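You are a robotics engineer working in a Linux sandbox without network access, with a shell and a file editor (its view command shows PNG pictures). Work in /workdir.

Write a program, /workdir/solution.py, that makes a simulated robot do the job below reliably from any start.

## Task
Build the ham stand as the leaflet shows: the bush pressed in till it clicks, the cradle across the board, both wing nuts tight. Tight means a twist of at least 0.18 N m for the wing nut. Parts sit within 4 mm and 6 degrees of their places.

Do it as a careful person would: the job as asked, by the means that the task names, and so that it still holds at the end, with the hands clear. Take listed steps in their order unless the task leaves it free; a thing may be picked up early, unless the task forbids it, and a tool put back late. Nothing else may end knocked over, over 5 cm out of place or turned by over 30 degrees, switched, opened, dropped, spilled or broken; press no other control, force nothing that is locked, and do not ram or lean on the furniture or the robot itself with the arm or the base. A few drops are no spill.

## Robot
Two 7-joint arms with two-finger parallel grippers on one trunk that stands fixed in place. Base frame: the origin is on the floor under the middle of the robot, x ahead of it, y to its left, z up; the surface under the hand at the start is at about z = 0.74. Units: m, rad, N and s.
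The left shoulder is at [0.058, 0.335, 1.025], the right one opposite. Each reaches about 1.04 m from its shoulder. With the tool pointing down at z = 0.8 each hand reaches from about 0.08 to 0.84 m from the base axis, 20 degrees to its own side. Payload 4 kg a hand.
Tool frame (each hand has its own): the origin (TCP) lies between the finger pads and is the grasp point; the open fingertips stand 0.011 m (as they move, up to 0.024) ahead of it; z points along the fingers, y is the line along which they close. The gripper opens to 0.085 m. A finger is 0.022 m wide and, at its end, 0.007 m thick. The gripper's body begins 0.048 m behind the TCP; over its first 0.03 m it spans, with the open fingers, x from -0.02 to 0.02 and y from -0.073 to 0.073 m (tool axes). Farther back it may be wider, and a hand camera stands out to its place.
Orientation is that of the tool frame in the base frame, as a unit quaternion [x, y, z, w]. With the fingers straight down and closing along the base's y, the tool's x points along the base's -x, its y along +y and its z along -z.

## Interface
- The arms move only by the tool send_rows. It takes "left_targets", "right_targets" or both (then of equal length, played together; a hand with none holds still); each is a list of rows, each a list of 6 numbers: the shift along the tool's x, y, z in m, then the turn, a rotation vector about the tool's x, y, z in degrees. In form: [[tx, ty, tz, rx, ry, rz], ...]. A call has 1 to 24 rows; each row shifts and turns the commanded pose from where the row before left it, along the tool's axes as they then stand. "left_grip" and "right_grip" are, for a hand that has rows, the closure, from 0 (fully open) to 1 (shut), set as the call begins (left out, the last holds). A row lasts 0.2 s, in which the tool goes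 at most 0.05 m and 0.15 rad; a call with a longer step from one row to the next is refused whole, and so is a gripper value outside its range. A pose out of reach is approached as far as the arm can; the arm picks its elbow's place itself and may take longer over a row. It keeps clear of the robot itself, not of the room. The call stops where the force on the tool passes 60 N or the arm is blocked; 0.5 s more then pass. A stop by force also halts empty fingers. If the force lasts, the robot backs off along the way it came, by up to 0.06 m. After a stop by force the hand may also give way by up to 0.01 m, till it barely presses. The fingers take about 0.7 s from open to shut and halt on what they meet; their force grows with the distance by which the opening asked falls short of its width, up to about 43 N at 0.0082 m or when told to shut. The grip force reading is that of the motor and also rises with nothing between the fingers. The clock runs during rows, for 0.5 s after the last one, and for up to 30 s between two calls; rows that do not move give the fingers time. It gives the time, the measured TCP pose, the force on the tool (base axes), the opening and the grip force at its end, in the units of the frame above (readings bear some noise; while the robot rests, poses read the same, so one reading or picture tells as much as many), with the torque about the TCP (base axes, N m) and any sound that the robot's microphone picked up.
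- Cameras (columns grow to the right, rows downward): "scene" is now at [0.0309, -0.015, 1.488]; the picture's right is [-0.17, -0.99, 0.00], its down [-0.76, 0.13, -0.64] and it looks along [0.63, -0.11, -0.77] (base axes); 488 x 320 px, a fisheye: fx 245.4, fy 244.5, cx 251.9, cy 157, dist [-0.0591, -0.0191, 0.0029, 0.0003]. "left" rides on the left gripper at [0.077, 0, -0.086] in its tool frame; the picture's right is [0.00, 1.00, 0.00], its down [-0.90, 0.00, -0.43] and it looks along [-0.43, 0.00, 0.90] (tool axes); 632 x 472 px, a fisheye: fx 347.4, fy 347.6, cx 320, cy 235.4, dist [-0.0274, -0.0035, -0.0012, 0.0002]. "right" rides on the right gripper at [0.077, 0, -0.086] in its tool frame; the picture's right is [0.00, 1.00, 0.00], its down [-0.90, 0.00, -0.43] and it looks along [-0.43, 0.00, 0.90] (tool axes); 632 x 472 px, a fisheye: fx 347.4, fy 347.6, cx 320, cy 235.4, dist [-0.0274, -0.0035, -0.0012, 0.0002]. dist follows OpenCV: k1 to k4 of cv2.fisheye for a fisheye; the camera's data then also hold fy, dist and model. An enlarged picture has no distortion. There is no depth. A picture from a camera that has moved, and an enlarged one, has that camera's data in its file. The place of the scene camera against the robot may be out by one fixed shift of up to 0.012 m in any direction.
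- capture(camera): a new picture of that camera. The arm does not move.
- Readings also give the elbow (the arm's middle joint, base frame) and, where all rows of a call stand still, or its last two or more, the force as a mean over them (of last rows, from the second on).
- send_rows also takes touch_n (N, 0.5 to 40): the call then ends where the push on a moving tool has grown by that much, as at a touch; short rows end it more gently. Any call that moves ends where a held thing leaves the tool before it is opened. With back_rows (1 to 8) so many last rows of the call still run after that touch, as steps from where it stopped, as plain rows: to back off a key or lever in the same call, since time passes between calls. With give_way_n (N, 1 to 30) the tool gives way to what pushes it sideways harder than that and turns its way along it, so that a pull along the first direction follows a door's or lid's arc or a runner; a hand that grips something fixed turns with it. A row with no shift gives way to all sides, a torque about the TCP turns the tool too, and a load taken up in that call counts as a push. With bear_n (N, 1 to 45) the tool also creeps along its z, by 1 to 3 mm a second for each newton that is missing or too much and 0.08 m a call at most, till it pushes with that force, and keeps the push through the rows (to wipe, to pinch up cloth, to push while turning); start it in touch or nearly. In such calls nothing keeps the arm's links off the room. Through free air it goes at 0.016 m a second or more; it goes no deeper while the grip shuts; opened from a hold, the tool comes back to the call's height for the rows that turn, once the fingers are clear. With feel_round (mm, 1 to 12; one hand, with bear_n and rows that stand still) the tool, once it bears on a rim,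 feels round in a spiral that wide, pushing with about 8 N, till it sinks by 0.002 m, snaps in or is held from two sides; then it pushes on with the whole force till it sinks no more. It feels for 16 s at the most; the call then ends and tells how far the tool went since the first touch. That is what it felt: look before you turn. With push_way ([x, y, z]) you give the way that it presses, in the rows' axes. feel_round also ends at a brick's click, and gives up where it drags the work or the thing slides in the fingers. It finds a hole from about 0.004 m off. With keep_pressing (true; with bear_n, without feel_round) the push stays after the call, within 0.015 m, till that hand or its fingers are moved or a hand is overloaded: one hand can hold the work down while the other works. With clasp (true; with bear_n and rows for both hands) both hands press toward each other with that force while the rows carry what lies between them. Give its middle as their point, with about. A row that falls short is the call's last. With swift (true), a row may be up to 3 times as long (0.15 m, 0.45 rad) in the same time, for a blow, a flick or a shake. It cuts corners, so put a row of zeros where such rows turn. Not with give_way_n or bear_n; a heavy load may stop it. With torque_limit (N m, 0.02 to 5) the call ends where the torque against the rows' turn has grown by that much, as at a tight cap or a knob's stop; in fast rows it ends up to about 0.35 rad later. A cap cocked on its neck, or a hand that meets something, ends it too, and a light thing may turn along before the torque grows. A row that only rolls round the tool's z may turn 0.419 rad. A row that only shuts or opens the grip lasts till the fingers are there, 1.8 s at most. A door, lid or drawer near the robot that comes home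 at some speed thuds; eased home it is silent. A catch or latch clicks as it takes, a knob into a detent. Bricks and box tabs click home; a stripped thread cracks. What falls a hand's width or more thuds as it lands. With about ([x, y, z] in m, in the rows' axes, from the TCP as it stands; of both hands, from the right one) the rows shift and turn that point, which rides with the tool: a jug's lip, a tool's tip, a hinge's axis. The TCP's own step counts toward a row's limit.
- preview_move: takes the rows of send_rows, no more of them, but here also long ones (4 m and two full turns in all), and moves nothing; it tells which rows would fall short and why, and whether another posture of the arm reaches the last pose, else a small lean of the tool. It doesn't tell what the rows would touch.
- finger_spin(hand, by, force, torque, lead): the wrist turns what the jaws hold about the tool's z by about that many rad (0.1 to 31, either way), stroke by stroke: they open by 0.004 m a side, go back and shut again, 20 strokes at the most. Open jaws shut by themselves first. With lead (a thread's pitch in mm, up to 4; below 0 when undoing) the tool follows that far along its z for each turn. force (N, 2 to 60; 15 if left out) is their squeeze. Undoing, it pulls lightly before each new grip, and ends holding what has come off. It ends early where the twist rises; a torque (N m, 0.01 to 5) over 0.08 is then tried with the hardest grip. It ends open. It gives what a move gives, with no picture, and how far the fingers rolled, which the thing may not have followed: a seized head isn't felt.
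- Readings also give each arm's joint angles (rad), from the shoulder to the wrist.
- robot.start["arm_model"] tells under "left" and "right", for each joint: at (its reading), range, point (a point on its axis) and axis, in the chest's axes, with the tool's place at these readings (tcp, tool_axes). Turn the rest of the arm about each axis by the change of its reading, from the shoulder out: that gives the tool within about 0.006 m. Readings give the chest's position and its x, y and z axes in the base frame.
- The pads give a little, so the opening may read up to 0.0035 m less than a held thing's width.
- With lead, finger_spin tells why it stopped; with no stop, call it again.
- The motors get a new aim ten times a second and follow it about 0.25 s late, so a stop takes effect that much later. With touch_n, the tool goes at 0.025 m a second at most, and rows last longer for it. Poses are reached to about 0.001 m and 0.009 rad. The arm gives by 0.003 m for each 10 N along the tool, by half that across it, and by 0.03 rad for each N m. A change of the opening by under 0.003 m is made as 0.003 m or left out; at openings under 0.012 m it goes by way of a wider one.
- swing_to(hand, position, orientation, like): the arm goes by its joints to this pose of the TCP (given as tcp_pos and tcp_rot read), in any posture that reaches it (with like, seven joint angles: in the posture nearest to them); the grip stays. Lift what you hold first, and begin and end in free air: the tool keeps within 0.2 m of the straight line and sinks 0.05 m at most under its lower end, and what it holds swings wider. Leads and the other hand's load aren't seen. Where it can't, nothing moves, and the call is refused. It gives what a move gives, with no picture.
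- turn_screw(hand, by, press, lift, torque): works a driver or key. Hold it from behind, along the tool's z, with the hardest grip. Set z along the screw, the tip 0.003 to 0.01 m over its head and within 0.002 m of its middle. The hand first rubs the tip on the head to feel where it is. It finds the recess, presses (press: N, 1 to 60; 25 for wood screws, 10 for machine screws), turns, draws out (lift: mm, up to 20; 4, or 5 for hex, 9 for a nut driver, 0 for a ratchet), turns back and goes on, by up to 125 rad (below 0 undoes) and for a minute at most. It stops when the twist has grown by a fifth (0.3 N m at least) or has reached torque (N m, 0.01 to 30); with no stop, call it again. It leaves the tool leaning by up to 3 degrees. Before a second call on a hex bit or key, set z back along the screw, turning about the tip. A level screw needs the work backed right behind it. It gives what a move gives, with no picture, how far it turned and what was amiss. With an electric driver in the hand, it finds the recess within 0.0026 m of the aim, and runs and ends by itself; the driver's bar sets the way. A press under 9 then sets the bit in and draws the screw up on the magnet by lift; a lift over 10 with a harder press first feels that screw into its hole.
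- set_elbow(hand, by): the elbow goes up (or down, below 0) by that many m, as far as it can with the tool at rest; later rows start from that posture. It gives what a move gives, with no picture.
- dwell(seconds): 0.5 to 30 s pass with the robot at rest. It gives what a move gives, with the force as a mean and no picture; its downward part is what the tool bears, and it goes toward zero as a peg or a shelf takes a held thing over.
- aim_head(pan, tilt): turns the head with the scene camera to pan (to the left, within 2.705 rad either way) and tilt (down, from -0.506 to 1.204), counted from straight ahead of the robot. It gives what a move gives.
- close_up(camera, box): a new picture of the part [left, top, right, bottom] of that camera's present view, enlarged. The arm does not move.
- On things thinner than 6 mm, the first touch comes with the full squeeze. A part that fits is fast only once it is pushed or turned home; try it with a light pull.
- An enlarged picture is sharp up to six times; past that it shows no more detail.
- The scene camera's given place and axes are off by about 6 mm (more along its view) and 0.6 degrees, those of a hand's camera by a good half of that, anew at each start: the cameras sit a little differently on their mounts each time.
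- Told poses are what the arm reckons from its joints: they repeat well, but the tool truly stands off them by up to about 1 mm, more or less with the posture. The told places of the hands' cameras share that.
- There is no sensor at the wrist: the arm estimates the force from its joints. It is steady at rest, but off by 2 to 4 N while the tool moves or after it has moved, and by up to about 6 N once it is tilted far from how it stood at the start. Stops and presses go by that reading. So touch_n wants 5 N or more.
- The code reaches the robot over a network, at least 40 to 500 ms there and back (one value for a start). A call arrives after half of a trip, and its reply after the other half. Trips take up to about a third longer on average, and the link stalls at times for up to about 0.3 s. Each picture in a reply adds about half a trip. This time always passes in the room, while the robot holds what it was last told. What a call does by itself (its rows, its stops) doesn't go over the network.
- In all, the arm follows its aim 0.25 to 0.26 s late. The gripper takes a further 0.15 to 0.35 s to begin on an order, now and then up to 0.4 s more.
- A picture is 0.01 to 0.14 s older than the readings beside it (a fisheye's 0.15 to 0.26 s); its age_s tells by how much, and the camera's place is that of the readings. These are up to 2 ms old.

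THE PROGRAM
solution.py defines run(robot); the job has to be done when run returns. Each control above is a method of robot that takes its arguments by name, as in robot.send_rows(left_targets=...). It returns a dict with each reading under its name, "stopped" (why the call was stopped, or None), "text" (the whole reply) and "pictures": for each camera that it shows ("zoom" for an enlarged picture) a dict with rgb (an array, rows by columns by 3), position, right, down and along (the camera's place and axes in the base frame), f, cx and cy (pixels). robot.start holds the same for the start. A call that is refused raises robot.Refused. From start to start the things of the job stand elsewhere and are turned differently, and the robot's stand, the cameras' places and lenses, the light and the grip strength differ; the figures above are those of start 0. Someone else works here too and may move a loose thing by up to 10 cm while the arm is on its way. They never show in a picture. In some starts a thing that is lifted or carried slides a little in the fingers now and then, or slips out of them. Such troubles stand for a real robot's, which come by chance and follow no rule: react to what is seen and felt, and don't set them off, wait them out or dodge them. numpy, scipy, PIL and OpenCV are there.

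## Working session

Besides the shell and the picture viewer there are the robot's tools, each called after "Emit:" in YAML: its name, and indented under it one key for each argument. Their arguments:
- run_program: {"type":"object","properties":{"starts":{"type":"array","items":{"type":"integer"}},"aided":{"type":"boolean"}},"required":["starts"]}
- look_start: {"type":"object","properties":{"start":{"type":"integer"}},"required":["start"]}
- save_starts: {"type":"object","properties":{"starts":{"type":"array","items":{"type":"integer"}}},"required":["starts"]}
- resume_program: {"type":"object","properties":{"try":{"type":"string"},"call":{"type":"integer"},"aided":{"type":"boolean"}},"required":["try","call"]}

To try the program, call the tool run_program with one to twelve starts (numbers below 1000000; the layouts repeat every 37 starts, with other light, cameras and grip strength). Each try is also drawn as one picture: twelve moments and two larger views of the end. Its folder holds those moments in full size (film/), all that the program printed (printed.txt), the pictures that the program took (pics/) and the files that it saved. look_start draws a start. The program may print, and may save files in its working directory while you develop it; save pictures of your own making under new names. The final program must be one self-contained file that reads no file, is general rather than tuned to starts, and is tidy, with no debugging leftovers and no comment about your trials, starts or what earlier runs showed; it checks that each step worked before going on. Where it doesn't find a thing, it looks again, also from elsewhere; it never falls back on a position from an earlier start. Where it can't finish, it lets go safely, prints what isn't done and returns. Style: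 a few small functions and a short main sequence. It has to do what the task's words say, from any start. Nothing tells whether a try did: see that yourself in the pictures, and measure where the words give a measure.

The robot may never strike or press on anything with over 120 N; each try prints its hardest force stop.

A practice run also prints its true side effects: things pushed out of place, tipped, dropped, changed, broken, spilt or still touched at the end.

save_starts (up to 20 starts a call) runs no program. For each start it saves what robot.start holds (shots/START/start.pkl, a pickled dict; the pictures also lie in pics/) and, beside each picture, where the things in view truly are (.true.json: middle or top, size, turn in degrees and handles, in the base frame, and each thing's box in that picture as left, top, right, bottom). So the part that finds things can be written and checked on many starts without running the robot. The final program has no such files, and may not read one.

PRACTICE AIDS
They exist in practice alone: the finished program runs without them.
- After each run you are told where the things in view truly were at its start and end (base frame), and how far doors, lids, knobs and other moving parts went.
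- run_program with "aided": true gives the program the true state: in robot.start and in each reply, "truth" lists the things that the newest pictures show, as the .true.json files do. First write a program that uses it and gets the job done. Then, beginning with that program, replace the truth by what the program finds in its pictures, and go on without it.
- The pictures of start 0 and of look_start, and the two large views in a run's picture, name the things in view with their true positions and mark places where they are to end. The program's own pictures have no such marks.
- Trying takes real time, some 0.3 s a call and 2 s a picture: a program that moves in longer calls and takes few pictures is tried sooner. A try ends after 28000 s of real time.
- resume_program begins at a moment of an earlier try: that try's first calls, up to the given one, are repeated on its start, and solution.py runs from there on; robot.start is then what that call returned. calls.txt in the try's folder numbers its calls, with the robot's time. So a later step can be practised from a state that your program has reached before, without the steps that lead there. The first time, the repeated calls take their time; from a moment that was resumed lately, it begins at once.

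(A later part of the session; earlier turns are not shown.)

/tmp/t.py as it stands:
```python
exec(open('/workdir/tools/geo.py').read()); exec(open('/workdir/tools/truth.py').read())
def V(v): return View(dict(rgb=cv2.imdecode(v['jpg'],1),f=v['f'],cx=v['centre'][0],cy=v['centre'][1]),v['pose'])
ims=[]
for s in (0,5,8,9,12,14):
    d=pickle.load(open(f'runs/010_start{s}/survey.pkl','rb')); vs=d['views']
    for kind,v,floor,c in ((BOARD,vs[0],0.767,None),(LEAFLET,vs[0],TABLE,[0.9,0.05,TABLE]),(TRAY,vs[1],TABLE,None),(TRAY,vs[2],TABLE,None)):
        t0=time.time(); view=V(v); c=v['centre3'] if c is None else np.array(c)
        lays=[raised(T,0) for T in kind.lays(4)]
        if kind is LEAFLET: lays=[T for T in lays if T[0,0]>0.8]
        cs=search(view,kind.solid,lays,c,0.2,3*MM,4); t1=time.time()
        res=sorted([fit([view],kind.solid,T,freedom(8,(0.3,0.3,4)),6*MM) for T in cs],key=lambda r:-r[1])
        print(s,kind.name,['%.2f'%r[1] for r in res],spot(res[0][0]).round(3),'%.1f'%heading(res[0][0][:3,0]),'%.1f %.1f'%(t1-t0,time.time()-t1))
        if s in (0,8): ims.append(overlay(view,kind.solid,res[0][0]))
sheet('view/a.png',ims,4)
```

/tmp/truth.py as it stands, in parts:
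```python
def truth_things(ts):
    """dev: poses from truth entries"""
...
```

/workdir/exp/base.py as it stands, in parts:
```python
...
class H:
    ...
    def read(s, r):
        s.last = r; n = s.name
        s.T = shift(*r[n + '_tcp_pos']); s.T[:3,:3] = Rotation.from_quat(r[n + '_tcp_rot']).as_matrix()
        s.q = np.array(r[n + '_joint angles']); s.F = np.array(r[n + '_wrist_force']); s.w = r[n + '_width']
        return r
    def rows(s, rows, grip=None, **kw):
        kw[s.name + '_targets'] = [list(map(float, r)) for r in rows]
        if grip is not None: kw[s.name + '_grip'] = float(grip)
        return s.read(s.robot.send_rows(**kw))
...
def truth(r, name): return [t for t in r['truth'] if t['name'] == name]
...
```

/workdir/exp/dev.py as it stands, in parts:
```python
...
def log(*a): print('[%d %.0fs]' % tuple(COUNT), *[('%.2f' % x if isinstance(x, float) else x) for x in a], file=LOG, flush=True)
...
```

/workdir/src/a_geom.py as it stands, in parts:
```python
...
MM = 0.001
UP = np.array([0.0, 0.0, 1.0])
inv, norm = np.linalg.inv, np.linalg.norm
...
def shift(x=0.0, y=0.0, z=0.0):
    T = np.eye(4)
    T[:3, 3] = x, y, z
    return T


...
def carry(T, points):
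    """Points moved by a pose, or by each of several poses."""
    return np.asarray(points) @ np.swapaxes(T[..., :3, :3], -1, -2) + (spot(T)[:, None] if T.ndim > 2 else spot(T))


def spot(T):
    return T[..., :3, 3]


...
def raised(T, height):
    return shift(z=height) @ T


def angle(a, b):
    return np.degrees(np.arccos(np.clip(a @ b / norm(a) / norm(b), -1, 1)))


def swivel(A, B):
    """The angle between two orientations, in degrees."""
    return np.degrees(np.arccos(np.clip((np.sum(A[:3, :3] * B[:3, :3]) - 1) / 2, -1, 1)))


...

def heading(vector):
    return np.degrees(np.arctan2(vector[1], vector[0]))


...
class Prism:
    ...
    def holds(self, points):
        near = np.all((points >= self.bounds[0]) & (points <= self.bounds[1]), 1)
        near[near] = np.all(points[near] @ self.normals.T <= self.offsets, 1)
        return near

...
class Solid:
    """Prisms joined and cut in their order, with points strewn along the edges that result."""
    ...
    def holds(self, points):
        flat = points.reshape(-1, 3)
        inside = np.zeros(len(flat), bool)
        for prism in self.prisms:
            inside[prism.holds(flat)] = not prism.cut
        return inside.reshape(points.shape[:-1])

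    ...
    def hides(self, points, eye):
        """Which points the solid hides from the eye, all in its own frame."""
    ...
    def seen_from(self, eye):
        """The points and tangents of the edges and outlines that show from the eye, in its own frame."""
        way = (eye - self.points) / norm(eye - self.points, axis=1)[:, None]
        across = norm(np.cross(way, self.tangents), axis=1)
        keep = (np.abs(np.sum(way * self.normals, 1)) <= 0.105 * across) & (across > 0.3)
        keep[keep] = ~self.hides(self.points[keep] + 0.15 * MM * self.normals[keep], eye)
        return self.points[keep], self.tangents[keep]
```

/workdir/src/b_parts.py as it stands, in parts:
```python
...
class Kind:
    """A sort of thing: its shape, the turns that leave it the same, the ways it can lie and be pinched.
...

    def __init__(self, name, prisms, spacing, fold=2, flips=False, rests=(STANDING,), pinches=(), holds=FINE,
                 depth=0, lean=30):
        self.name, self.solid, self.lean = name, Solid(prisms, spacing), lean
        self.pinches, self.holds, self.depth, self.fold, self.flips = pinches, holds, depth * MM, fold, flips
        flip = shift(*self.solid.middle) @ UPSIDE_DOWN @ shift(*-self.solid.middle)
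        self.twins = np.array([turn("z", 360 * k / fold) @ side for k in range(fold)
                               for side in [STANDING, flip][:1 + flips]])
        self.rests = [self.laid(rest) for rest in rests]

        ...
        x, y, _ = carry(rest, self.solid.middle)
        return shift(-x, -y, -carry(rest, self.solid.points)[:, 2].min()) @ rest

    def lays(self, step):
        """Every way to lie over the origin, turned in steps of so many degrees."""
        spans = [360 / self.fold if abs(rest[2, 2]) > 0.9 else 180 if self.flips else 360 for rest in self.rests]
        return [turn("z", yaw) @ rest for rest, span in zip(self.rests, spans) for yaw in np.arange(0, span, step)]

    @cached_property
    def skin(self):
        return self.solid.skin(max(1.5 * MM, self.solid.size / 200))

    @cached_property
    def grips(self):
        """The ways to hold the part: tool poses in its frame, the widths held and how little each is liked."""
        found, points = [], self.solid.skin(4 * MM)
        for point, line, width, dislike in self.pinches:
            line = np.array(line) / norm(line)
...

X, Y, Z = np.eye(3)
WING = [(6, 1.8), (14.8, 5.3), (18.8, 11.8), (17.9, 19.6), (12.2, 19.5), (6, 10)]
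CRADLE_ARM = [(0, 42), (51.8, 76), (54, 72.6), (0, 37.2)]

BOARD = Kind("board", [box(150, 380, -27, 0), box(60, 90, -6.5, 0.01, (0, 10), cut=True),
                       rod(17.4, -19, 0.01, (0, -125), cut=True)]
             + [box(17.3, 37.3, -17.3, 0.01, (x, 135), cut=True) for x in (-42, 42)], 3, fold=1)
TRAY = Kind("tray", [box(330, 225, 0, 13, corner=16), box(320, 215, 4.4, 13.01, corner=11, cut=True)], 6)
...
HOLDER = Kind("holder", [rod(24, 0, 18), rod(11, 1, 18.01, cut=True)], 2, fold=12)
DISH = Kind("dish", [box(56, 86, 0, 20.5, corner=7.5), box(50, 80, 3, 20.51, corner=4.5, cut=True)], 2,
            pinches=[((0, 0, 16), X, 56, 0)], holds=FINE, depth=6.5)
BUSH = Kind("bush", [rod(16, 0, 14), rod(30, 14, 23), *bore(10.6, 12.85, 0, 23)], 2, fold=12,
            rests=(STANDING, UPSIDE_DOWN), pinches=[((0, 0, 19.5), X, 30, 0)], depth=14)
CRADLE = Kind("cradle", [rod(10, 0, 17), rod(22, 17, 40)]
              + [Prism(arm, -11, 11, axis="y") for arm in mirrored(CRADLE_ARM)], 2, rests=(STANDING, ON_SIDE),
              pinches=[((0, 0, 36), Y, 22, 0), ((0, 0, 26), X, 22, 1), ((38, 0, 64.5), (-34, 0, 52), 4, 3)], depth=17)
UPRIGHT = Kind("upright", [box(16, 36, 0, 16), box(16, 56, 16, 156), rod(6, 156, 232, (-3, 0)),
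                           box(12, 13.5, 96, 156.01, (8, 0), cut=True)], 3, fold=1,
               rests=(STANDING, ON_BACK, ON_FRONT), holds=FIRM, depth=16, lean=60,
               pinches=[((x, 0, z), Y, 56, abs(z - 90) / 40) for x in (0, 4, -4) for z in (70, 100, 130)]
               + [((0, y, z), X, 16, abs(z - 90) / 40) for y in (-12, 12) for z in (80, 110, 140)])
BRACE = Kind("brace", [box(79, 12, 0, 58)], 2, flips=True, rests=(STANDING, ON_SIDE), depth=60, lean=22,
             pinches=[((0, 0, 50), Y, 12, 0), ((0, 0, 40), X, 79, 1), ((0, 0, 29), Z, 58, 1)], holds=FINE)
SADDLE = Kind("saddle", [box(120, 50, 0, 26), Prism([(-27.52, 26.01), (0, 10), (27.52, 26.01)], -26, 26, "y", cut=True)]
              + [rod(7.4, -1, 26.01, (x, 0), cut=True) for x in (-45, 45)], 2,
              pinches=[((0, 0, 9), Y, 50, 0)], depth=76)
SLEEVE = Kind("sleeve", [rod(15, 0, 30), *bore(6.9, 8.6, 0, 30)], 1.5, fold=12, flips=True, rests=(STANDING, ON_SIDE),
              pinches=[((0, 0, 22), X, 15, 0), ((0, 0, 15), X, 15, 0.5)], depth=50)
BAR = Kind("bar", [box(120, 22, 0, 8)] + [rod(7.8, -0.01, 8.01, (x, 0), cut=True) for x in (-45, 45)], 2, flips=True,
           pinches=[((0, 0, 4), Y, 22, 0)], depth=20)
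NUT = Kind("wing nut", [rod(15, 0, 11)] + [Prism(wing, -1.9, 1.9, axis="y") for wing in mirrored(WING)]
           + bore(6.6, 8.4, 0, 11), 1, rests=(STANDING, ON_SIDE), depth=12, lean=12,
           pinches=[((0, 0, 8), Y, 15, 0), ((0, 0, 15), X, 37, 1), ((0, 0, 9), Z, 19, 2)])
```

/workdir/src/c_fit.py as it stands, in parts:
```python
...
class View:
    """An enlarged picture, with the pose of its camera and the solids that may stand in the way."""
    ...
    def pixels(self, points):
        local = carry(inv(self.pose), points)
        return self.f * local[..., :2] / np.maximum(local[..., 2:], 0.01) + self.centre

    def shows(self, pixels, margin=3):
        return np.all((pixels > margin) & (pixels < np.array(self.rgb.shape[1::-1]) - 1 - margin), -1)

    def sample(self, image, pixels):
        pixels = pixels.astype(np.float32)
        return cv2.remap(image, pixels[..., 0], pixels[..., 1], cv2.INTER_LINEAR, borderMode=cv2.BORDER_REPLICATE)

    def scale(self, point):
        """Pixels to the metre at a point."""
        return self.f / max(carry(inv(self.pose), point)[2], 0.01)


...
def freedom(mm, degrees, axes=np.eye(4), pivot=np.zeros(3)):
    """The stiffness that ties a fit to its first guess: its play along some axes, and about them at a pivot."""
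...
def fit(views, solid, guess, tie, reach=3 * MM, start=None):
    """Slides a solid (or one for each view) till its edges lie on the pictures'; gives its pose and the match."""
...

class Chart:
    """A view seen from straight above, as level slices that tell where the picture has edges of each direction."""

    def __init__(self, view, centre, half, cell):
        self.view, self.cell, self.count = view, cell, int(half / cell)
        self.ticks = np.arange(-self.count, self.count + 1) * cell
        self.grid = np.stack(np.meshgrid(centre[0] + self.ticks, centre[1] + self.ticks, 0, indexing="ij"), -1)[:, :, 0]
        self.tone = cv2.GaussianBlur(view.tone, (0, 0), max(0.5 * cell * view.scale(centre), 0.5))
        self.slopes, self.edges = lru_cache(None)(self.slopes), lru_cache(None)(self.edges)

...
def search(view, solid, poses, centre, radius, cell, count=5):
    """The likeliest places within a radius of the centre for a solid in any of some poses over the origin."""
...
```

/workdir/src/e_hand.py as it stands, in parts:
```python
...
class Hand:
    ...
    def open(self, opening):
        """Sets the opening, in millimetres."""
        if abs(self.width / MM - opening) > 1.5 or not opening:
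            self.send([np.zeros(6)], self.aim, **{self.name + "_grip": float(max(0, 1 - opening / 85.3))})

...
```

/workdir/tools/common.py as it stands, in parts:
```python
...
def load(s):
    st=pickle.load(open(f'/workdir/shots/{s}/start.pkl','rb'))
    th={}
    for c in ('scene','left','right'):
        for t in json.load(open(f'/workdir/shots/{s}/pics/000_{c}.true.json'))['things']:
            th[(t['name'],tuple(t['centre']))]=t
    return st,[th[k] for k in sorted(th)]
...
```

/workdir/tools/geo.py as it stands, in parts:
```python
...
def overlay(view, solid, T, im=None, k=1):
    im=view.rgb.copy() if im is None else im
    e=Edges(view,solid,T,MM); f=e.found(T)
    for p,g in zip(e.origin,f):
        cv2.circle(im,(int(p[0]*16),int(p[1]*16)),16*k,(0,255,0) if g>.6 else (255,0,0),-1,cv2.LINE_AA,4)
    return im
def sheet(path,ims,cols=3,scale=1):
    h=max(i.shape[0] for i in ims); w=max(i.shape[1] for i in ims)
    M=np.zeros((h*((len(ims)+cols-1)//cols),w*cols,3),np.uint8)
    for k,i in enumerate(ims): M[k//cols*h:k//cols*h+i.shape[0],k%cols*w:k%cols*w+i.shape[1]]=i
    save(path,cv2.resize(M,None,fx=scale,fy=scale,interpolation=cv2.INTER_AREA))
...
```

View /workdir/view/a.png

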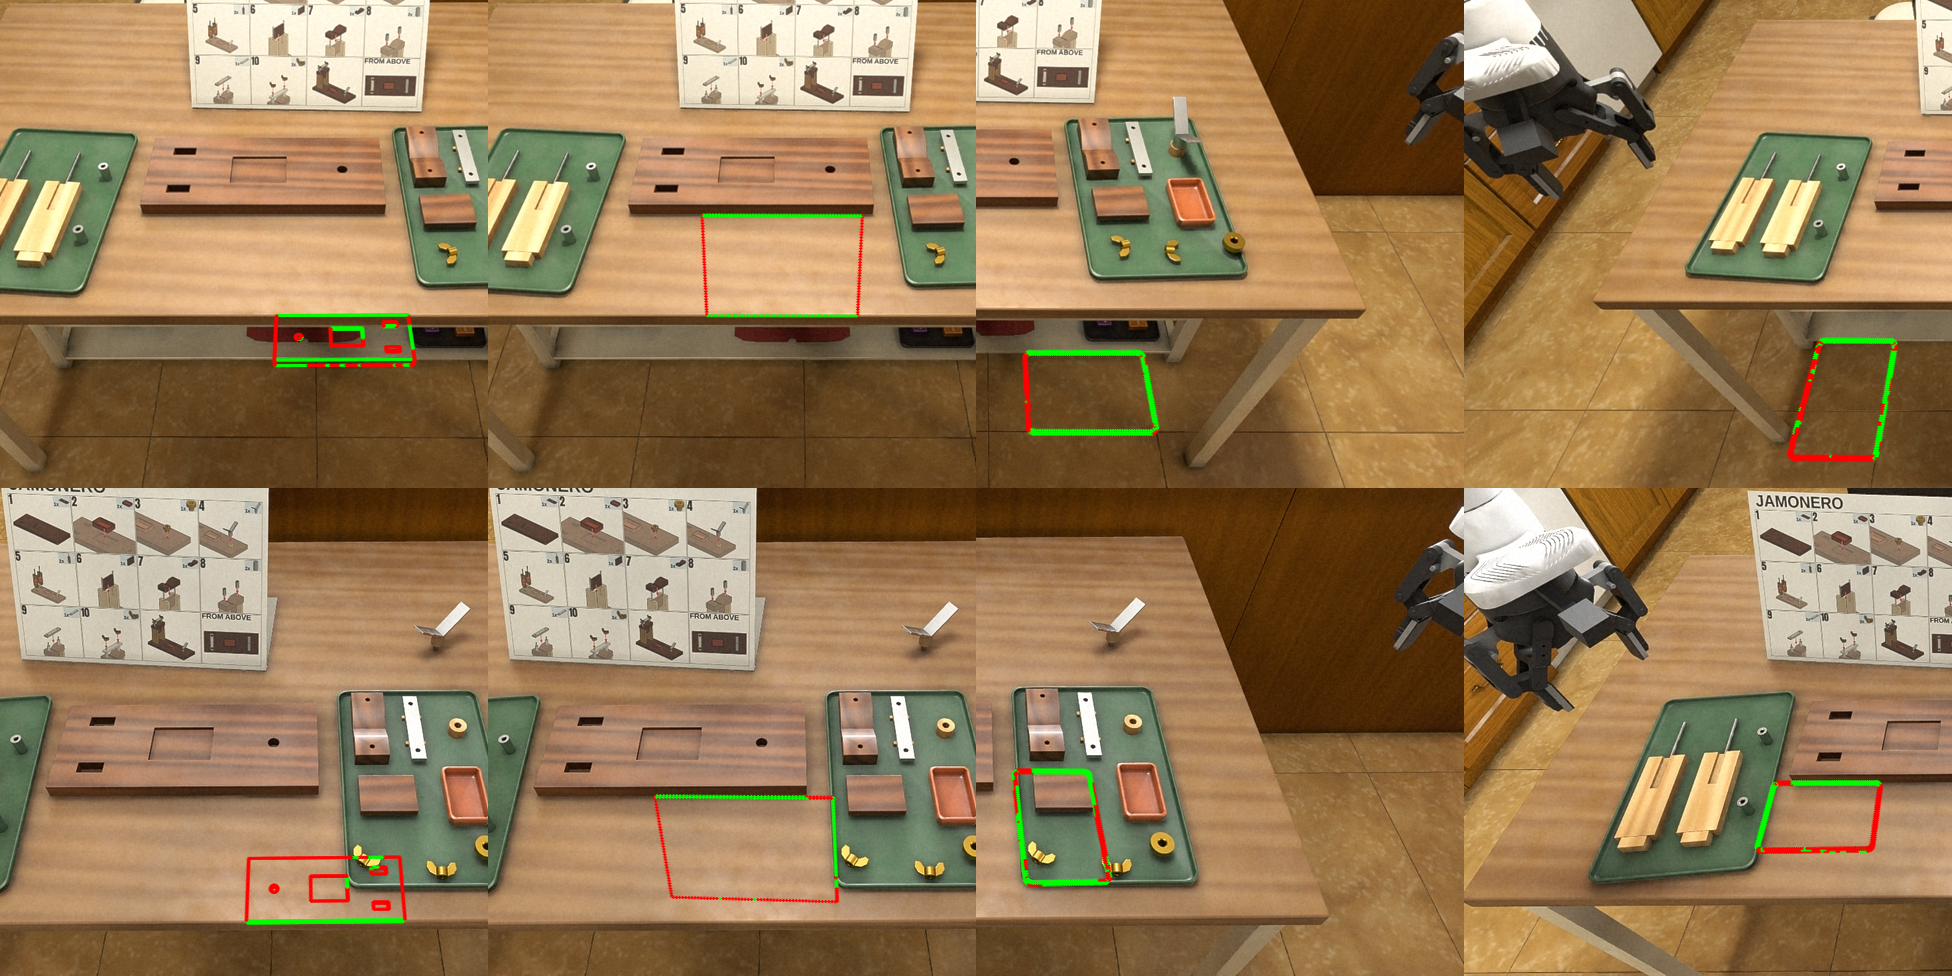

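```bash
cd /workdir && python3 - <<'EOF'
p='src/c_fit.py'; s=open(p).read()
s=s.replace('''        self.ticks = np.arange(-self.count, self.count + 1) * cell
        self.grid = np.stack(np.meshgrid(centre[0] + self.ticks, centre[1] + self.ticks, 0, indexing="ij"), -1)[:, :, 0]
''','''        ticks = np.arange(-self.count, self.count + 1) * cell
        self.grid = centre + np.stack(np.meshgrid(ticks, ticks, 0, indexing="ij"), -1)[:, :, 0]
''')
open(p,'w').write(s)
EOF
python3 /tmp/t.py
```

```text
0 board ['0.89', '0.72', '0.67', '0.61'] [0.731 0.065 0.786] -0.1 0.6 0.1
0 leaflet ['0.60', '0.56', '0.54', '0.48'] [0.838 0.024 0.732] -0.3 0.5 0.0
0 tray ['0.78', '0.76', '0.55', '0.53'] [ 0.687 -0.267  0.758] -178.8 0.2 0.0
0 tray ['0.89', '0.87', '0.61', '0.58'] [0.678 0.412 0.756] -3.9 0.2 0.1
5 board ['0.91', '0.69', '0.66', '0.47'] [0.632 0.178 0.767] 0.6 0.7 0.1
5 leaflet ['0.55', '0.45', '0.38', '0.36'] [0.743 0.188 0.727] -4.5 0.5 0.0
5 tray ['0.86', '0.83', '0.63', '0.56'] [ 0.587 -0.171  0.736] -178.3 0.2 0.1
5 tray ['0.80', '0.79', '0.62', '0.52'] [0.569 0.507 0.743] -176.4 0.2 0.1
8 board ['0.88', '0.67', '0.66', '0.64'] [0.572 0.171 0.765] 0.3 0.7 0.1
8 leaflet ['0.51', '0.44', '0.39', '0.38'] [0.807 0.253 0.737] -6.7 0.6 0.0
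8 tray ['0.84', '0.75', '0.55', '0.51'] [ 0.53  -0.168  0.726] 0.8 0.2 0.1
8 tray ['0.68', '0.67', '0.49', '0.47'] [0.504 0.495 0.742] -176.4 0.2 0.1
9 board ['0.91', '0.72', '0.70', '0.64'] [0.614 0.027 0.773] 1.0 0.7 0.1
9 leaflet ['0.99', '0.44', '0.39', '0.38'] [0.879 0.013 0.742] -5.4 0.6 0.0
9 tray ['0.78', '0.77', '0.57', '0.53'] [ 0.568 -0.307  0.744] -179.2 0.2 0.1
9 tray ['0.85', '0.83', '0.54', '0.54'] [0.561 0.355 0.747] 177.2 0.2 0.0
12 board ['0.91', '0.67', '0.67', '0.62'] [0.676 0.021 0.778] 0.1 0.7 0.1
12 leaflet ['0.54', '0.45', '0.43', '0.38'] [0.782 0.097 0.747] -13.2 0.6 0.0
12 tray ['0.76', '0.75', '0.59', '0.58'] [ 0.625 -0.312  0.749] 179.9 0.2 0.0
12 tray ['0.81', '0.80', '0.59', '0.53'] [0.623 0.364 0.752] 2.2 0.2 0.0
14 board ['0.84', '0.66', '0.62', '0.60'] [ 0.634 -0.034  0.762] 0.3 0.7 0.1
14 leaflet ['0.58', '0.57', '0.49', '0.48'] [0.731 0.193 0.739] -1.2 0.6 0.0
14 tray ['0.77', '0.54', '0.48', '0.43'] [ 0.587 -0.36   0.739] 3.4 0.2 0.1
14 tray ['0.77', '0.75', '0.47', '0.47'] [0.586 0.3   0.736] -1.2 0.2 0.1
```

```bash
cd /workdir && cat > /tmp/t.py <<'EOF'
exec(open('/workdir/tools/geo.py').read()); exec(open('/workdir/tools/truth.py').read())
def V(v): return View(dict(rgb=cv2.imdecode(v['jpg'],1),f=v['f'],cx=v['centre'][0],cy=v['centre'][1]),v['pose'])
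ims=[]
for s in (8,9,14):
    d=pickle.load(open(f'runs/010_start{s}/survey.pkl','rb')); vs=[v for v in d['views'] if v['tag']=='tray']
    tr=truth_things(load(s)[1])
    for v in vs:
        view=V(v); im=view.rgb.copy(); c=v['centre3']+[0,0,0.004]; print(s,'scale',1000/view.scale(c))
        for kind in (UPRIGHT,SADDLE,BAR,DISH,BRACE,CRADLE,BUSH,HOLDER,NUT,SLEEVE):
            t0=time.time()
            lays=kind.lays(np.clip(0.4/kind.solid.size,3,15))
            if kind is UPRIGHT: lays=[T for T in lays if abs(T[2,2])<0.5]
            if kind in (BAR,BRACE): lays=[raised(T,0.006) for T in lays]
            cs=search(view,kind.solid,lays,c,0.17,1.2*MM,6); t1=time.time()
            res=sorted([fit([view],kind.solid,T,freedom(2,(1,1,5),pivot=T[:3,:3]@kind.solid.middle),2.5*MM) for T in cs],key=lambda r:-r[1])
            txt=''
            for T,m in res:
                dd=min([norm(carry(T,kind.solid.middle)-carry(P,kind.solid.middle)) for k,P in tr if k is kind]+[9])
                txt+=' %.2f%s'%(m,'*' if dd<0.006 else '~' if dd<0.015 else ' ')
            print('  %-9s'%kind.name,txt,' %.1f %.1f'%(t1-t0,time.time()-t1))
            if res[0][1]>0.7: overlay(view,kind.solid,res[0][0],im)
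        ims.append(im)
sheet('view/a.png',ims,3)
EOF
python3 /tmp/t.py
```

```text
8 scale 0.7449338708289583
  upright    0.90* 0.87* 0.83* 0.79* 0.66  0.64   1.4 0.1
  saddle     0.59  0.55  0.54  0.46  0.36  0.36   0.3 0.1
  bar        0.59  0.39  0.38  0.35  0.33  0.32   0.3 0.0
  dish       0.60  0.53  0.47  0.47  0.44  0.41   0.3 0.1
  brace      0.70  0.68  0.63  0.62  0.53  0.53   0.3 0.0
  cradle     0.71  0.70  0.66  0.65  0.59  0.56   2.0 0.1
  bush       0.52  0.52  0.46  0.46  0.42  0.31   0.2 0.1
  holder     0.72  0.60  0.46  0.41  0.37  0.36   0.1 0.0
  wing nut   0.70  0.70  0.67  0.66  0.65  0.65   0.7 0.1
  sleeve     0.95* 0.89* 0.88  0.84  0.77  0.55   0.3 0.0
8 scale 0.8550954705958307
  upright    0.59  0.58  0.56  0.55  0.49  0.49   1.4 0.0
  saddle     0.83* 0.79* 0.57  0.52  0.44  0.43   0.3 0.0
  bar        1.00* 1.00* 0.50  0.47  0.39  0.39   0.3 0.0
  dish       0.83~ 0.58  0.58  0.50  0.49  0.46   0.3 0.1
  brace      0.65  0.65  0.57  0.56  0.55  0.55   0.3 0.0
  cradle     0.75  0.74  0.73  0.73  0.69  0.65   1.7 0.1
  bush       0.92  0.89* 0.78* 0.72  0.58  0.54   0.2 0.1
  holder     1.00  0.68  0.64  0.60  0.59  0.56   0.1 0.0
  wing nut   0.86* 0.86* 0.83* 0.72* 0.68* 0.50~  0.6 0.1
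  sleeve     1.00  0.87  0.78  0.71  0.63  0.57   0.3 0.0
9 scale 0.7377996285634448
  upright    0.99* 0.97* 0.91* 0.89~ 0.58  0.57   1.3 0.0
  saddle     0.60  0.52  0.51  0.42  0.39  0.35   0.3 0.1
  bar        0.51  0.51  0.51  0.50  0.46  0.38   0.3 0.0
  dish       0.52  0.50  0.50  0.50  0.43  0.43   0.3 0.1
  brace      0.70  0.69  0.68  0.62  0.57  0.54   0.3 0.0
  cradle     0.70  0.68  0.53  0.51  0.48  0.40   2.0 0.1
  bush       0.53  0.52  0.52  0.42  0.40  0.39   0.2 0.1
  holder     0.64  0.59  0.54  0.47  0.40  0.34   0.1 0.0
  wing nut   0.73  0.71  0.69  0.67  0.63  0.60   0.7 0.1
  sleeve     0.95* 0.92* 0.88  0.83  0.72~ 0.46   0.3 0.0
9 scale 0.8541889474334784
  upright    0.59  0.52  0.49  0.48  0.44  0.43   1.5 0.1
  saddle     0.80* 0.79* 0.53  0.46  0.45  0.43   0.3 0.1
  bar        1.00* 1.00* 0.60  0.59  0.52  0.51   0.3 0.0
  dish       0.72~ 0.64  0.59  0.56  0.51  0.50   0.3 0.1
  brace      0.69  0.69  0.63  0.63  0.59  0.57   0.3 0.0
  cradle     0.75  0.74  0.68  0.67  0.66  0.60   2.2 0.1
  bush       0.95  0.93* 0.78* 0.67  0.62  0.53   0.2 0.1
  holder     0.94  0.71  0.66  0.64  0.59  0.59   0.1 0.0
  wing nut   0.88* 0.85~ 0.82  0.77~ 0.77* 0.76*  0.7 0.1
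  sleeve     1.00  0.91  0.87  0.79  0.77  0.61   0.3 0.0
14 scale 0.8507311988523701
  upright    0.64  0.58  0.57  0.54  0.53  0.50   1.4 0.1
  saddle     0.82* 0.74* 0.66* 0.53  0.48  0.44   0.3 0.1
  bar        1.00* 1.00* 0.56  0.56  0.50  0.43   0.3 0.1
  dish       0.90* 0.65  0.58  0.57  0.54  0.54   0.3 0.1
  brace      0.95  0.68  0.63  0.62  0.61  0.57   0.3 0.0
  cradle     0.87* 0.84  0.72  0.58  0.57  0.54   1.9 0.1
  bush       0.95  0.88* 0.68* 0.65  0.64  0.49   0.2 0.1
  holder     0.94  0.79  0.66  0.61  0.57  0.53   0.1 0.0
  wing nut   0.88* 0.84* 0.79  0.76* 0.74  0.53   0.6 0.1
  sleeve     1.00  0.85  0.79  0.74  0.58  0.42   0.3 0.0
14 scale 0.7269546905316473
  upright    0.93* 0.91* 0.90* 0.87* 0.62  0.57   1.4 0.1
  saddle     0.61  0.59  0.55  0.41  0.41  0.39   0.3 0.1
  bar        0.58  0.38  0.32  0.31  0.31  0.29   0.3 0.1
  dish       0.48  0.45  0.42  0.42  0.41  0.41   0.3 0.1
  brace      0.71  0.69  0.69  0.68  0.58  0.58   0.3 0.0
  cradle     0.67  0.67  0.67  0.64  0.54  0.47   2.0 0.1
  bush       0.53  0.51  0.48  0.47  0.42  0.26   0.2 0.1
  holder     0.62  0.57  0.50  0.49  0.36  0.32   0.1 0.0
  wing nut   0.72  0.67  0.64  0.63  0.60  0.41   0.6 0.1
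  sleeve     0.96* 0.88* 0.88  0.83  0.81  0.64*  0.3 0.0
```

```bash
cd /workdir && cat > /tmp/t.py <<'EOF'
exec(open('/workdir/tools/geo.py').read()); exec(open('/workdir/tools/truth.py').read())
def V(v): return View(dict(rgb=cv2.imdecode(v['jpg'],1),f=v['f'],cx=v['centre'][0],cy=v['centre'][1]),v['pose'])
from collections import defaultdict
out=defaultdict(list)
for s in (0,5,8,9,12,14):
    d=pickle.load(open(f'runs/010_start{s}/survey.pkl','rb')); tr=truth_things(load(s)[1])
    for v in d['views']:
        if v['tag']!='tray': continue
        view=V(v); L=np.log(cv2.GaussianBlur(view.rgb.astype(np.float32),(0,0),1)+12)
        for k,P in tr+[(HOLDER,P@shift(.085,-.068,.004)) for k,P in tr if k is TRAY and P[1,3]<0 and s in (8,9,12,14)]+[(Kind,P) for k,P in tr if k is BOARD]:
            if k is Kind: p=carry(P,np.c_[np.random.uniform(-.2,-.1,100),np.random.uniform(-.19,.19,100),np.full(100,-.027)]); name='table'
            else:
                name=k.name; p=carry(P,k.skin[np.random.choice(len(k.skin),600)]); p=p[~k.solid.hides(carry(inv(P),p),carry(inv(P),P[:3,3]+UP*5))]
            px=view.pixels(p); px=px[view.shows(px)]
            if len(px)<30: continue
            c=view.sample(L,px[None])[0]; ch=np.c_[c[:,0]-c[:,1],c[:,2]-c[:,1],c[:,1]]
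            out[name].append(np.r_[np.median(ch,0),np.percentile(ch[:,:2],75,0)-np.percentile(ch[:,:2],25,0)])
for k,v in out.items():
    v=np.array(v); print('%-9s'%k,len(v),'min',v[:,:3].min(0).round(2),'max',v[:,:3].max(0).round(2),'iqr',v[:,3:].mean(0).round(2))
EOF
python3 /tmp/t.py
```

```text
tray      6 min [-0.24 -0.26  4.8 ] max [-0.09 -0.13  5.13] iqr [0.23 0.07]
sleeve    12 min [-0.05 -0.03  4.9 ] max [-0.    0.02  5.35] iqr [0.08 0.06]
upright   12 min [-0.   -0.34  5.34] max [ 0.16 -0.05  5.58] iqr [0.04 0.09]
board     6 min [ 0.15 -0.2   4.84] max [ 0.26 -0.06  5.29] iqr [0.06 0.07]
brace     4 min [ 0.09 -0.09  4.72] max [0.17 0.   5.34] iqr [0.07 0.05]
bar       4 min [-0.02 -0.    5.44] max [-0.    0.01  5.59] iqr [0.01 0.  ]
dish      4 min [ 0.39 -0.26  4.77] max [ 0.43 -0.17  5.  ] iqr [0.13 0.11]
cradle    4 min [-0.02 -0.08  4.6 ] max [ 0.03 -0.02  5.27] iqr [0.1  0.08]
saddle    4 min [ 0.07 -0.13  4.86] max [ 0.16 -0.02  5.39] iqr [0.1  0.08]
bush      4 min [ 0.16 -0.93  4.83] max [ 0.21 -0.84  5.06] iqr [0.06 0.11]
wing nut  8 min [ 0.11 -0.91  4.67] max [ 0.19 -0.66  5.2 ] iqr [0.09 0.33]
holder    4 min [ 0.   -0.34  5.22] max [ 0.18 -0.11  5.56] iqr [0.03 0.05]
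table     1 min [ 0.18 -0.2   4.99] max [ 0.18 -0.2   4.99] iqr [0.12 0.17]
```

```bash
cd /workdir && python3 - <<'EOF'
p='src/c_fit.py'; s=open(p).read()
i=s.index('class Chart:')
s=s[:i]+'''# ---------------------------------------------------------------- searching a picture

class Chart:
    """A view seen from straight above, as level slices that tell where it has edges of each direction, or a tint."""

    def __init__(self, view, centre, half, cell):
        self.view, self.centre, self.cell, self.count = view, centre, cell, int(half / cell)
        ticks = np.arange(-self.count, self.count + 1) * cell
        self.grid = centre + np.stack(np.meshgrid(ticks, ticks, 0, indexing="ij"), -1)[:, :, 0]
        self.tone = cv2.GaussianBlur(view.tone, (0, 0), max(0.5 * cell * view.scale(centre), 0.5))
        self.slice, self.edges, self.tinted = (lru_cache(60)(method) for method in (self.slice, self.edges, self.tinted))

    def slice(self, level):
        pixels = self.view.pixels(self.grid + level * 2 * self.cell * UP)
        tone, shown = self.view.sample(self.tone, pixels), self.view.shows(pixels)[..., None]
        return tone, *(slope * shown for slope in np.gradient(tone, axis=(0, 1)))

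    def edges(self, level, sector):
        (_, dx, dy), c, s = self.slice(level), *np.float32([np.cos(sector * np.pi / 8), np.sin(sector * np.pi / 8)])
        slope = np.maximum(norm(dy * c - dx * s, axis=2) - norm(dx * c + dy * s, axis=2), 0)
        slope = np.maximum(slope - 0.7 * cv2.blur(slope, (7, 7)), 0)
        return cv2.dilate(slope / (slope + 0.2), np.ones((3, 3), np.uint8))

    def tinted(self, level, tint):
        return tinted(self.slice(level)[0], tint)

    def scores(self, kind, T, margin):
        """How well a kind's edges and tint match for each shift of the pose T over the chart, short of a margin."""
        def mean(points, layer, keys):
            cells = np.round(points / self.cell / [1, 1, 2]).astype(int) + [margin, margin, 0]
            size = 2 * (self.count - margin) + 1
            return sum(layer(k, key)[i:i + size, j:j + size] for (i, j, k), key in zip(cells, keys)) / len(points)

        eye = spot(self.view.pose) - self.centre
        points, tangents = (thinned(column, 90) for column in kind.solid.seen_from(carry(inv(T), eye)))
        points, tangents = carry(T, points), tangents @ T[:3, :3].T
        tangents -= (points - eye) * tangents[:, 2:] / (points - eye)[:, 2:]
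        sectors = np.round(np.arctan2(tangents[:, 1], tangents[:, 0]) * 8 / np.pi).astype(int) % 8
        return mean(points, self.edges, sectors) * (0.5 + 0.5 * mean(kind.top(T), self.tinted, [kind.tint] * 24))

    def search(self, kind, poses, count):
        """The likeliest places on the chart for a thing in any of some poses over the origin."""
        margin = int(max(norm(carry(T, kind.solid.points)[:, :2], axis=1).max() for T in poses) / self.cell) + 2
        peaks, chosen = [], []
        for T in poses:
            scores = self.scores(kind, T, margin)
            tops = np.argwhere(scores == cv2.dilate(scores, np.ones((13, 13), np.uint8)))
            for i, j in tops[np.argsort(-scores[tuple(tops.T)])[:count]]:
                peaks.append((scores[i, j], shift(*self.grid[margin + i, margin + j]) @ T))
        for _, T in sorted(peaks, key=lambda peak: -peak[0]):
            middle = carry(T, kind.solid.middle)
            if all(norm(middle - carry(C, kind.solid.middle)) > 6 * self.cell or kind.skew(T, C) > 25 for C in chosen):
                chosen.append(T)
                if len(chosen) == count:
                    break
        return chosen


def tinted(tone, tint):
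    """How well tones keep to a tint (0 to 1): to bounds on the logarithms of red and of blue over green."""
    hue = 2 * np.log(tone[..., ::2] / tone[..., 1:2])
    return np.clip(1 + np.minimum(hue - np.float32(tint[::2]), np.float32(tint[1::2]) - hue).min(-1) / 0.08, 0, 1)


def spy(chart, kind, poses, count=10, play=2):
    """The best sightings of a kind on a chart, as their worth (0 to 1) and pose, the best first."""
    view, sightings = chart.view, []
    for guess in chart.search(kind, poses, count):
        tie = freedom(play, (1, 1, 5), pivot=guess[:3, :3] @ kind.solid.middle)
        T, match = fit([view], kind.solid, guess, tie, 2 * chart.cell)
        tint = tinted(view.sample(view.tone, view.pixels(kind.top(T))[None]), kind.tint).mean()
        sightings.append((match * (0.5 + 0.5 * tint), T))
    return sorted(sightings, key=lambda sighting: -sighting[0])
'''
open(p,'w').write(s)
p='src/a_geom.py'; s=open(p).read()
s=s.replace('''def heading(vector):''','''def thinned(rows, count):
    return rows[np.linspace(0, len(rows) - 1, count).astype(int)]


def heading(vector):''')
open(p,'w').write(s)
p='src/b_parts.py'; s=open(p).read()
s=s.replace('''def __init__(self, name, prisms, spacing, fold=2,''','''def __init__(self, name, tint, prisms, spacing, fold=2,''')
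s=s.replace("self.name, self.solid, self.lean = name, Solid(prisms, spacing), lean","self.name, self.tint, self.solid, self.lean = name, tint, Solid(prisms, spacing), lean")
for n,t in (("board","WOOD"),("tray","GREEN"),("leaflet","PAPER"),("holder","WOOD"),("dish","CLAY"),("bush","BRASS"),("cradle","STEEL"),("upright","WOOD"),("brace","WOOD"),("saddle","WOOD"),("sleeve","STEEL"),("bar","STEEL"),("wing nut","BRASS")):
    s=s.replace(f'Kind("{n}", ',f'Kind("{n}", {t}, ')
s=s.replace('''X, Y, Z = np.eye(3)
''','''X, Y, Z = np.eye(3)
WOOD, CLAY, BRASS = (0.02, 0.45, -0.45, 0.1), (0.3, 1, -0.6, 0.1), (-0.05, 0.5, -3, -0.5)
STEEL, PAPER, GREEN = (-0.08, 0.08, -0.12, 0.15), (-0.1, 0.2, -0.3, 0.15), (-0.7, -0.05, -0.5, 0.1)
''')
s=s.replace('''    @cached_property
    def skin(self):''','''    def top(self, T):
        """Some points on the faces that lie uppermost in a pose."""
        points = carry(T, thinned(self.skin[:-len(self.solid.points)], 300))
        return thinned(points[~self.solid.holds(carry(inv(T), points + 2 * MM * UP))
                              & (points[:, 2] > points[:, 2].min() + MM)], 24)

    def skew(self, A, B):
        """The angle between two poses of the part, as far as it shows."""
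        return angle(A[:3, 2], B[:3, 2]) if self.fold > 2 and not self.flips else min(swivel(A @ S, B) for S in self.twins)

    @cached_property
    def skin(self):''')
open(p,'w').write(s)
EOF
cat > /tmp/t.py <<'EOF'
exec(open('/workdir/tools/geo.py').read()); exec(open('/workdir/tools/truth.py').read())
def V(v): return View(dict(rgb=cv2.imdecode(v['jpg'],1),f=v['f'],cx=v['centre'][0],cy=v['centre'][1]),v['pose'])
ims=[]
for s in (8,9,12):
    d=pickle.load(open(f'runs/010_start{s}/survey.pkl','rb')); vs=[v for v in d['views'] if v['tag']=='tray' and (v['centre3'][1]<0 or s==8)]
    tr=truth_things(load(s)[1])
    for v in vs:
        view=V(v); im=view.rgb.copy(); c=v['centre3']+[0,0,0.004]; print(s,'scale',1000/view.scale(c))
        chart=Chart(view,c,0.26,1.2*MM)
        for kind in (UPRIGHT,SADDLE,BAR,DISH,BRACE,CRADLE,BUSH,HOLDER,NUT,SLEEVE):
            t0=time.time()
            lays=kind.lays(np.clip(0.4/kind.solid.size,3,15))
            if kind is UPRIGHT: lays=[T for T in lays if abs(T[2,2])<0.5]
            if kind in (BAR,BRACE): lays=[raised(T,0.007) for T in lays]
            res=spy(chart,kind,lays); txt=''
            for m,T in res[:7]:
                dd=min([norm(carry(T,kind.solid.middle)-carry(P,kind.solid.middle)) for k,P in tr if k is kind]+[9])
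                txt+=' %.2f%s'%(m,'*' if dd<0.006 else '~' if dd<0.015 else ' ')
            print('  %-9s'%kind.name,txt,' %.1f'%(time.time()-t0))
            if res[0][0]>0.6: overlay(view,kind.solid,res[0][1],im)
        ims.append(im)
sheet('view/a.png',ims,2)
EOF
python3 /tmp/t.py
```

```text
8 scale 0.7449338708289583
  upright    0.90* 0.87* 0.78* 0.78* 0.65  0.65  0.59   1.5
  saddle     0.53  0.52  0.50  0.44  0.43  0.43  0.35   0.5
  bar        0.53  0.52  0.49  0.49  0.42  0.40  0.36   0.4
  dish       0.28  0.24  0.24  0.23  0.23  0.22  0.22   0.5
  brace      0.85  0.84  0.78  0.78  0.69  0.64  0.63   0.5
  cradle     0.57  0.55  0.55  0.54  0.52  0.51  0.49   2.7
  bush       0.34  0.29  0.27  0.26  0.26  0.25  0.24   0.3
  holder     0.53  0.46  0.45  0.43  0.43  0.43  0.39   0.1
  wing nut   0.29  0.29  0.29  0.26  0.26  0.25  0.25   1.0
  sleeve     0.83* 0.81* 0.53  0.51  0.50  0.48  0.48   0.5
8 scale 0.8550954705958307
  upright    0.55  0.46  0.46  0.44  0.43  0.39  0.39   1.6
  saddle     0.74* 0.50  0.42  0.41  0.40* 0.37  0.37   0.6
  bar        1.00* 0.58~ 0.52~ 0.42~ 0.41  0.38  0.37~  0.4
  dish       0.83~ 0.51~ 0.38  0.38  0.33~ 0.32  0.31~  0.6
  brace      0.99~ 0.71  0.67  0.66  0.61  0.61  0.59   0.6
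  cradle     0.72  0.66  0.60  0.59  0.56  0.56  0.50   2.6
  bush       0.90* 0.68* 0.62~ 0.46  0.43  0.38  0.36   0.3
  holder     1.00  0.52  0.47  0.46  0.45  0.45  0.41   0.1
  wing nut   0.87* 0.85* 0.83* 0.74* 0.73  0.71  0.69   0.9
  sleeve     1.00  0.73  0.60  0.53  0.51  0.50  0.50   0.5
9 scale 0.8541889474334784
  upright    0.55  0.46  0.43  0.41  0.39  0.38  0.38   1.6
  saddle     0.71* 0.51  0.44  0.41  0.41* 0.39  0.39   0.6
  bar        1.00* 0.41  0.39  0.36  0.35  0.32  0.31   0.4
  dish       0.74~ 0.56~ 0.46~ 0.41  0.35  0.33  0.33~  0.5
  brace      0.99~ 0.74  0.67  0.66  0.63  0.62  0.61   0.6
  cradle     0.69  0.64  0.59  0.58  0.49~ 0.46  0.43   2.8
  bush       0.88* 0.65* 0.63~ 0.47  0.43  0.39  0.38   0.3
  holder     0.95  0.55  0.50  0.50  0.49  0.49  0.44   0.1
  wing nut   0.84* 0.82~ 0.77* 0.76  0.71  0.71~ 0.70*  1.0
  sleeve     1.00  0.87  0.79  0.68  0.67  0.64  0.53   0.5
12 scale 0.7269440824442622
  upright    0.50  0.48  0.46  0.45  0.45  0.40  0.39   1.5
  saddle     0.66* 0.50  0.42  0.39  0.37  0.37  0.36*  0.6
  bar        0.86* 0.58  0.50  0.46  0.43  0.40  0.37   0.4
  dish       0.67~ 0.39~ 0.38  0.36* 0.33~ 0.31~ 0.31   0.6
  brace      0.98~ 0.76  0.74  0.74  0.74  0.68  0.68   0.6
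  cradle     0.59  0.53  0.48  0.44  0.44  0.43  0.42   2.9
  bush       0.88* 0.49~ 0.49* 0.44  0.41  0.38  0.35   0.3
  holder     0.75  0.53  0.50  0.44  0.43  0.43  0.40   0.1
  wing nut   0.87~ 0.77* 0.74* 0.67  0.66~ 0.64* 0.60~  1.1
  sleeve     0.82  0.82  0.74  0.72  0.70  0.47  0.47   0.5
```

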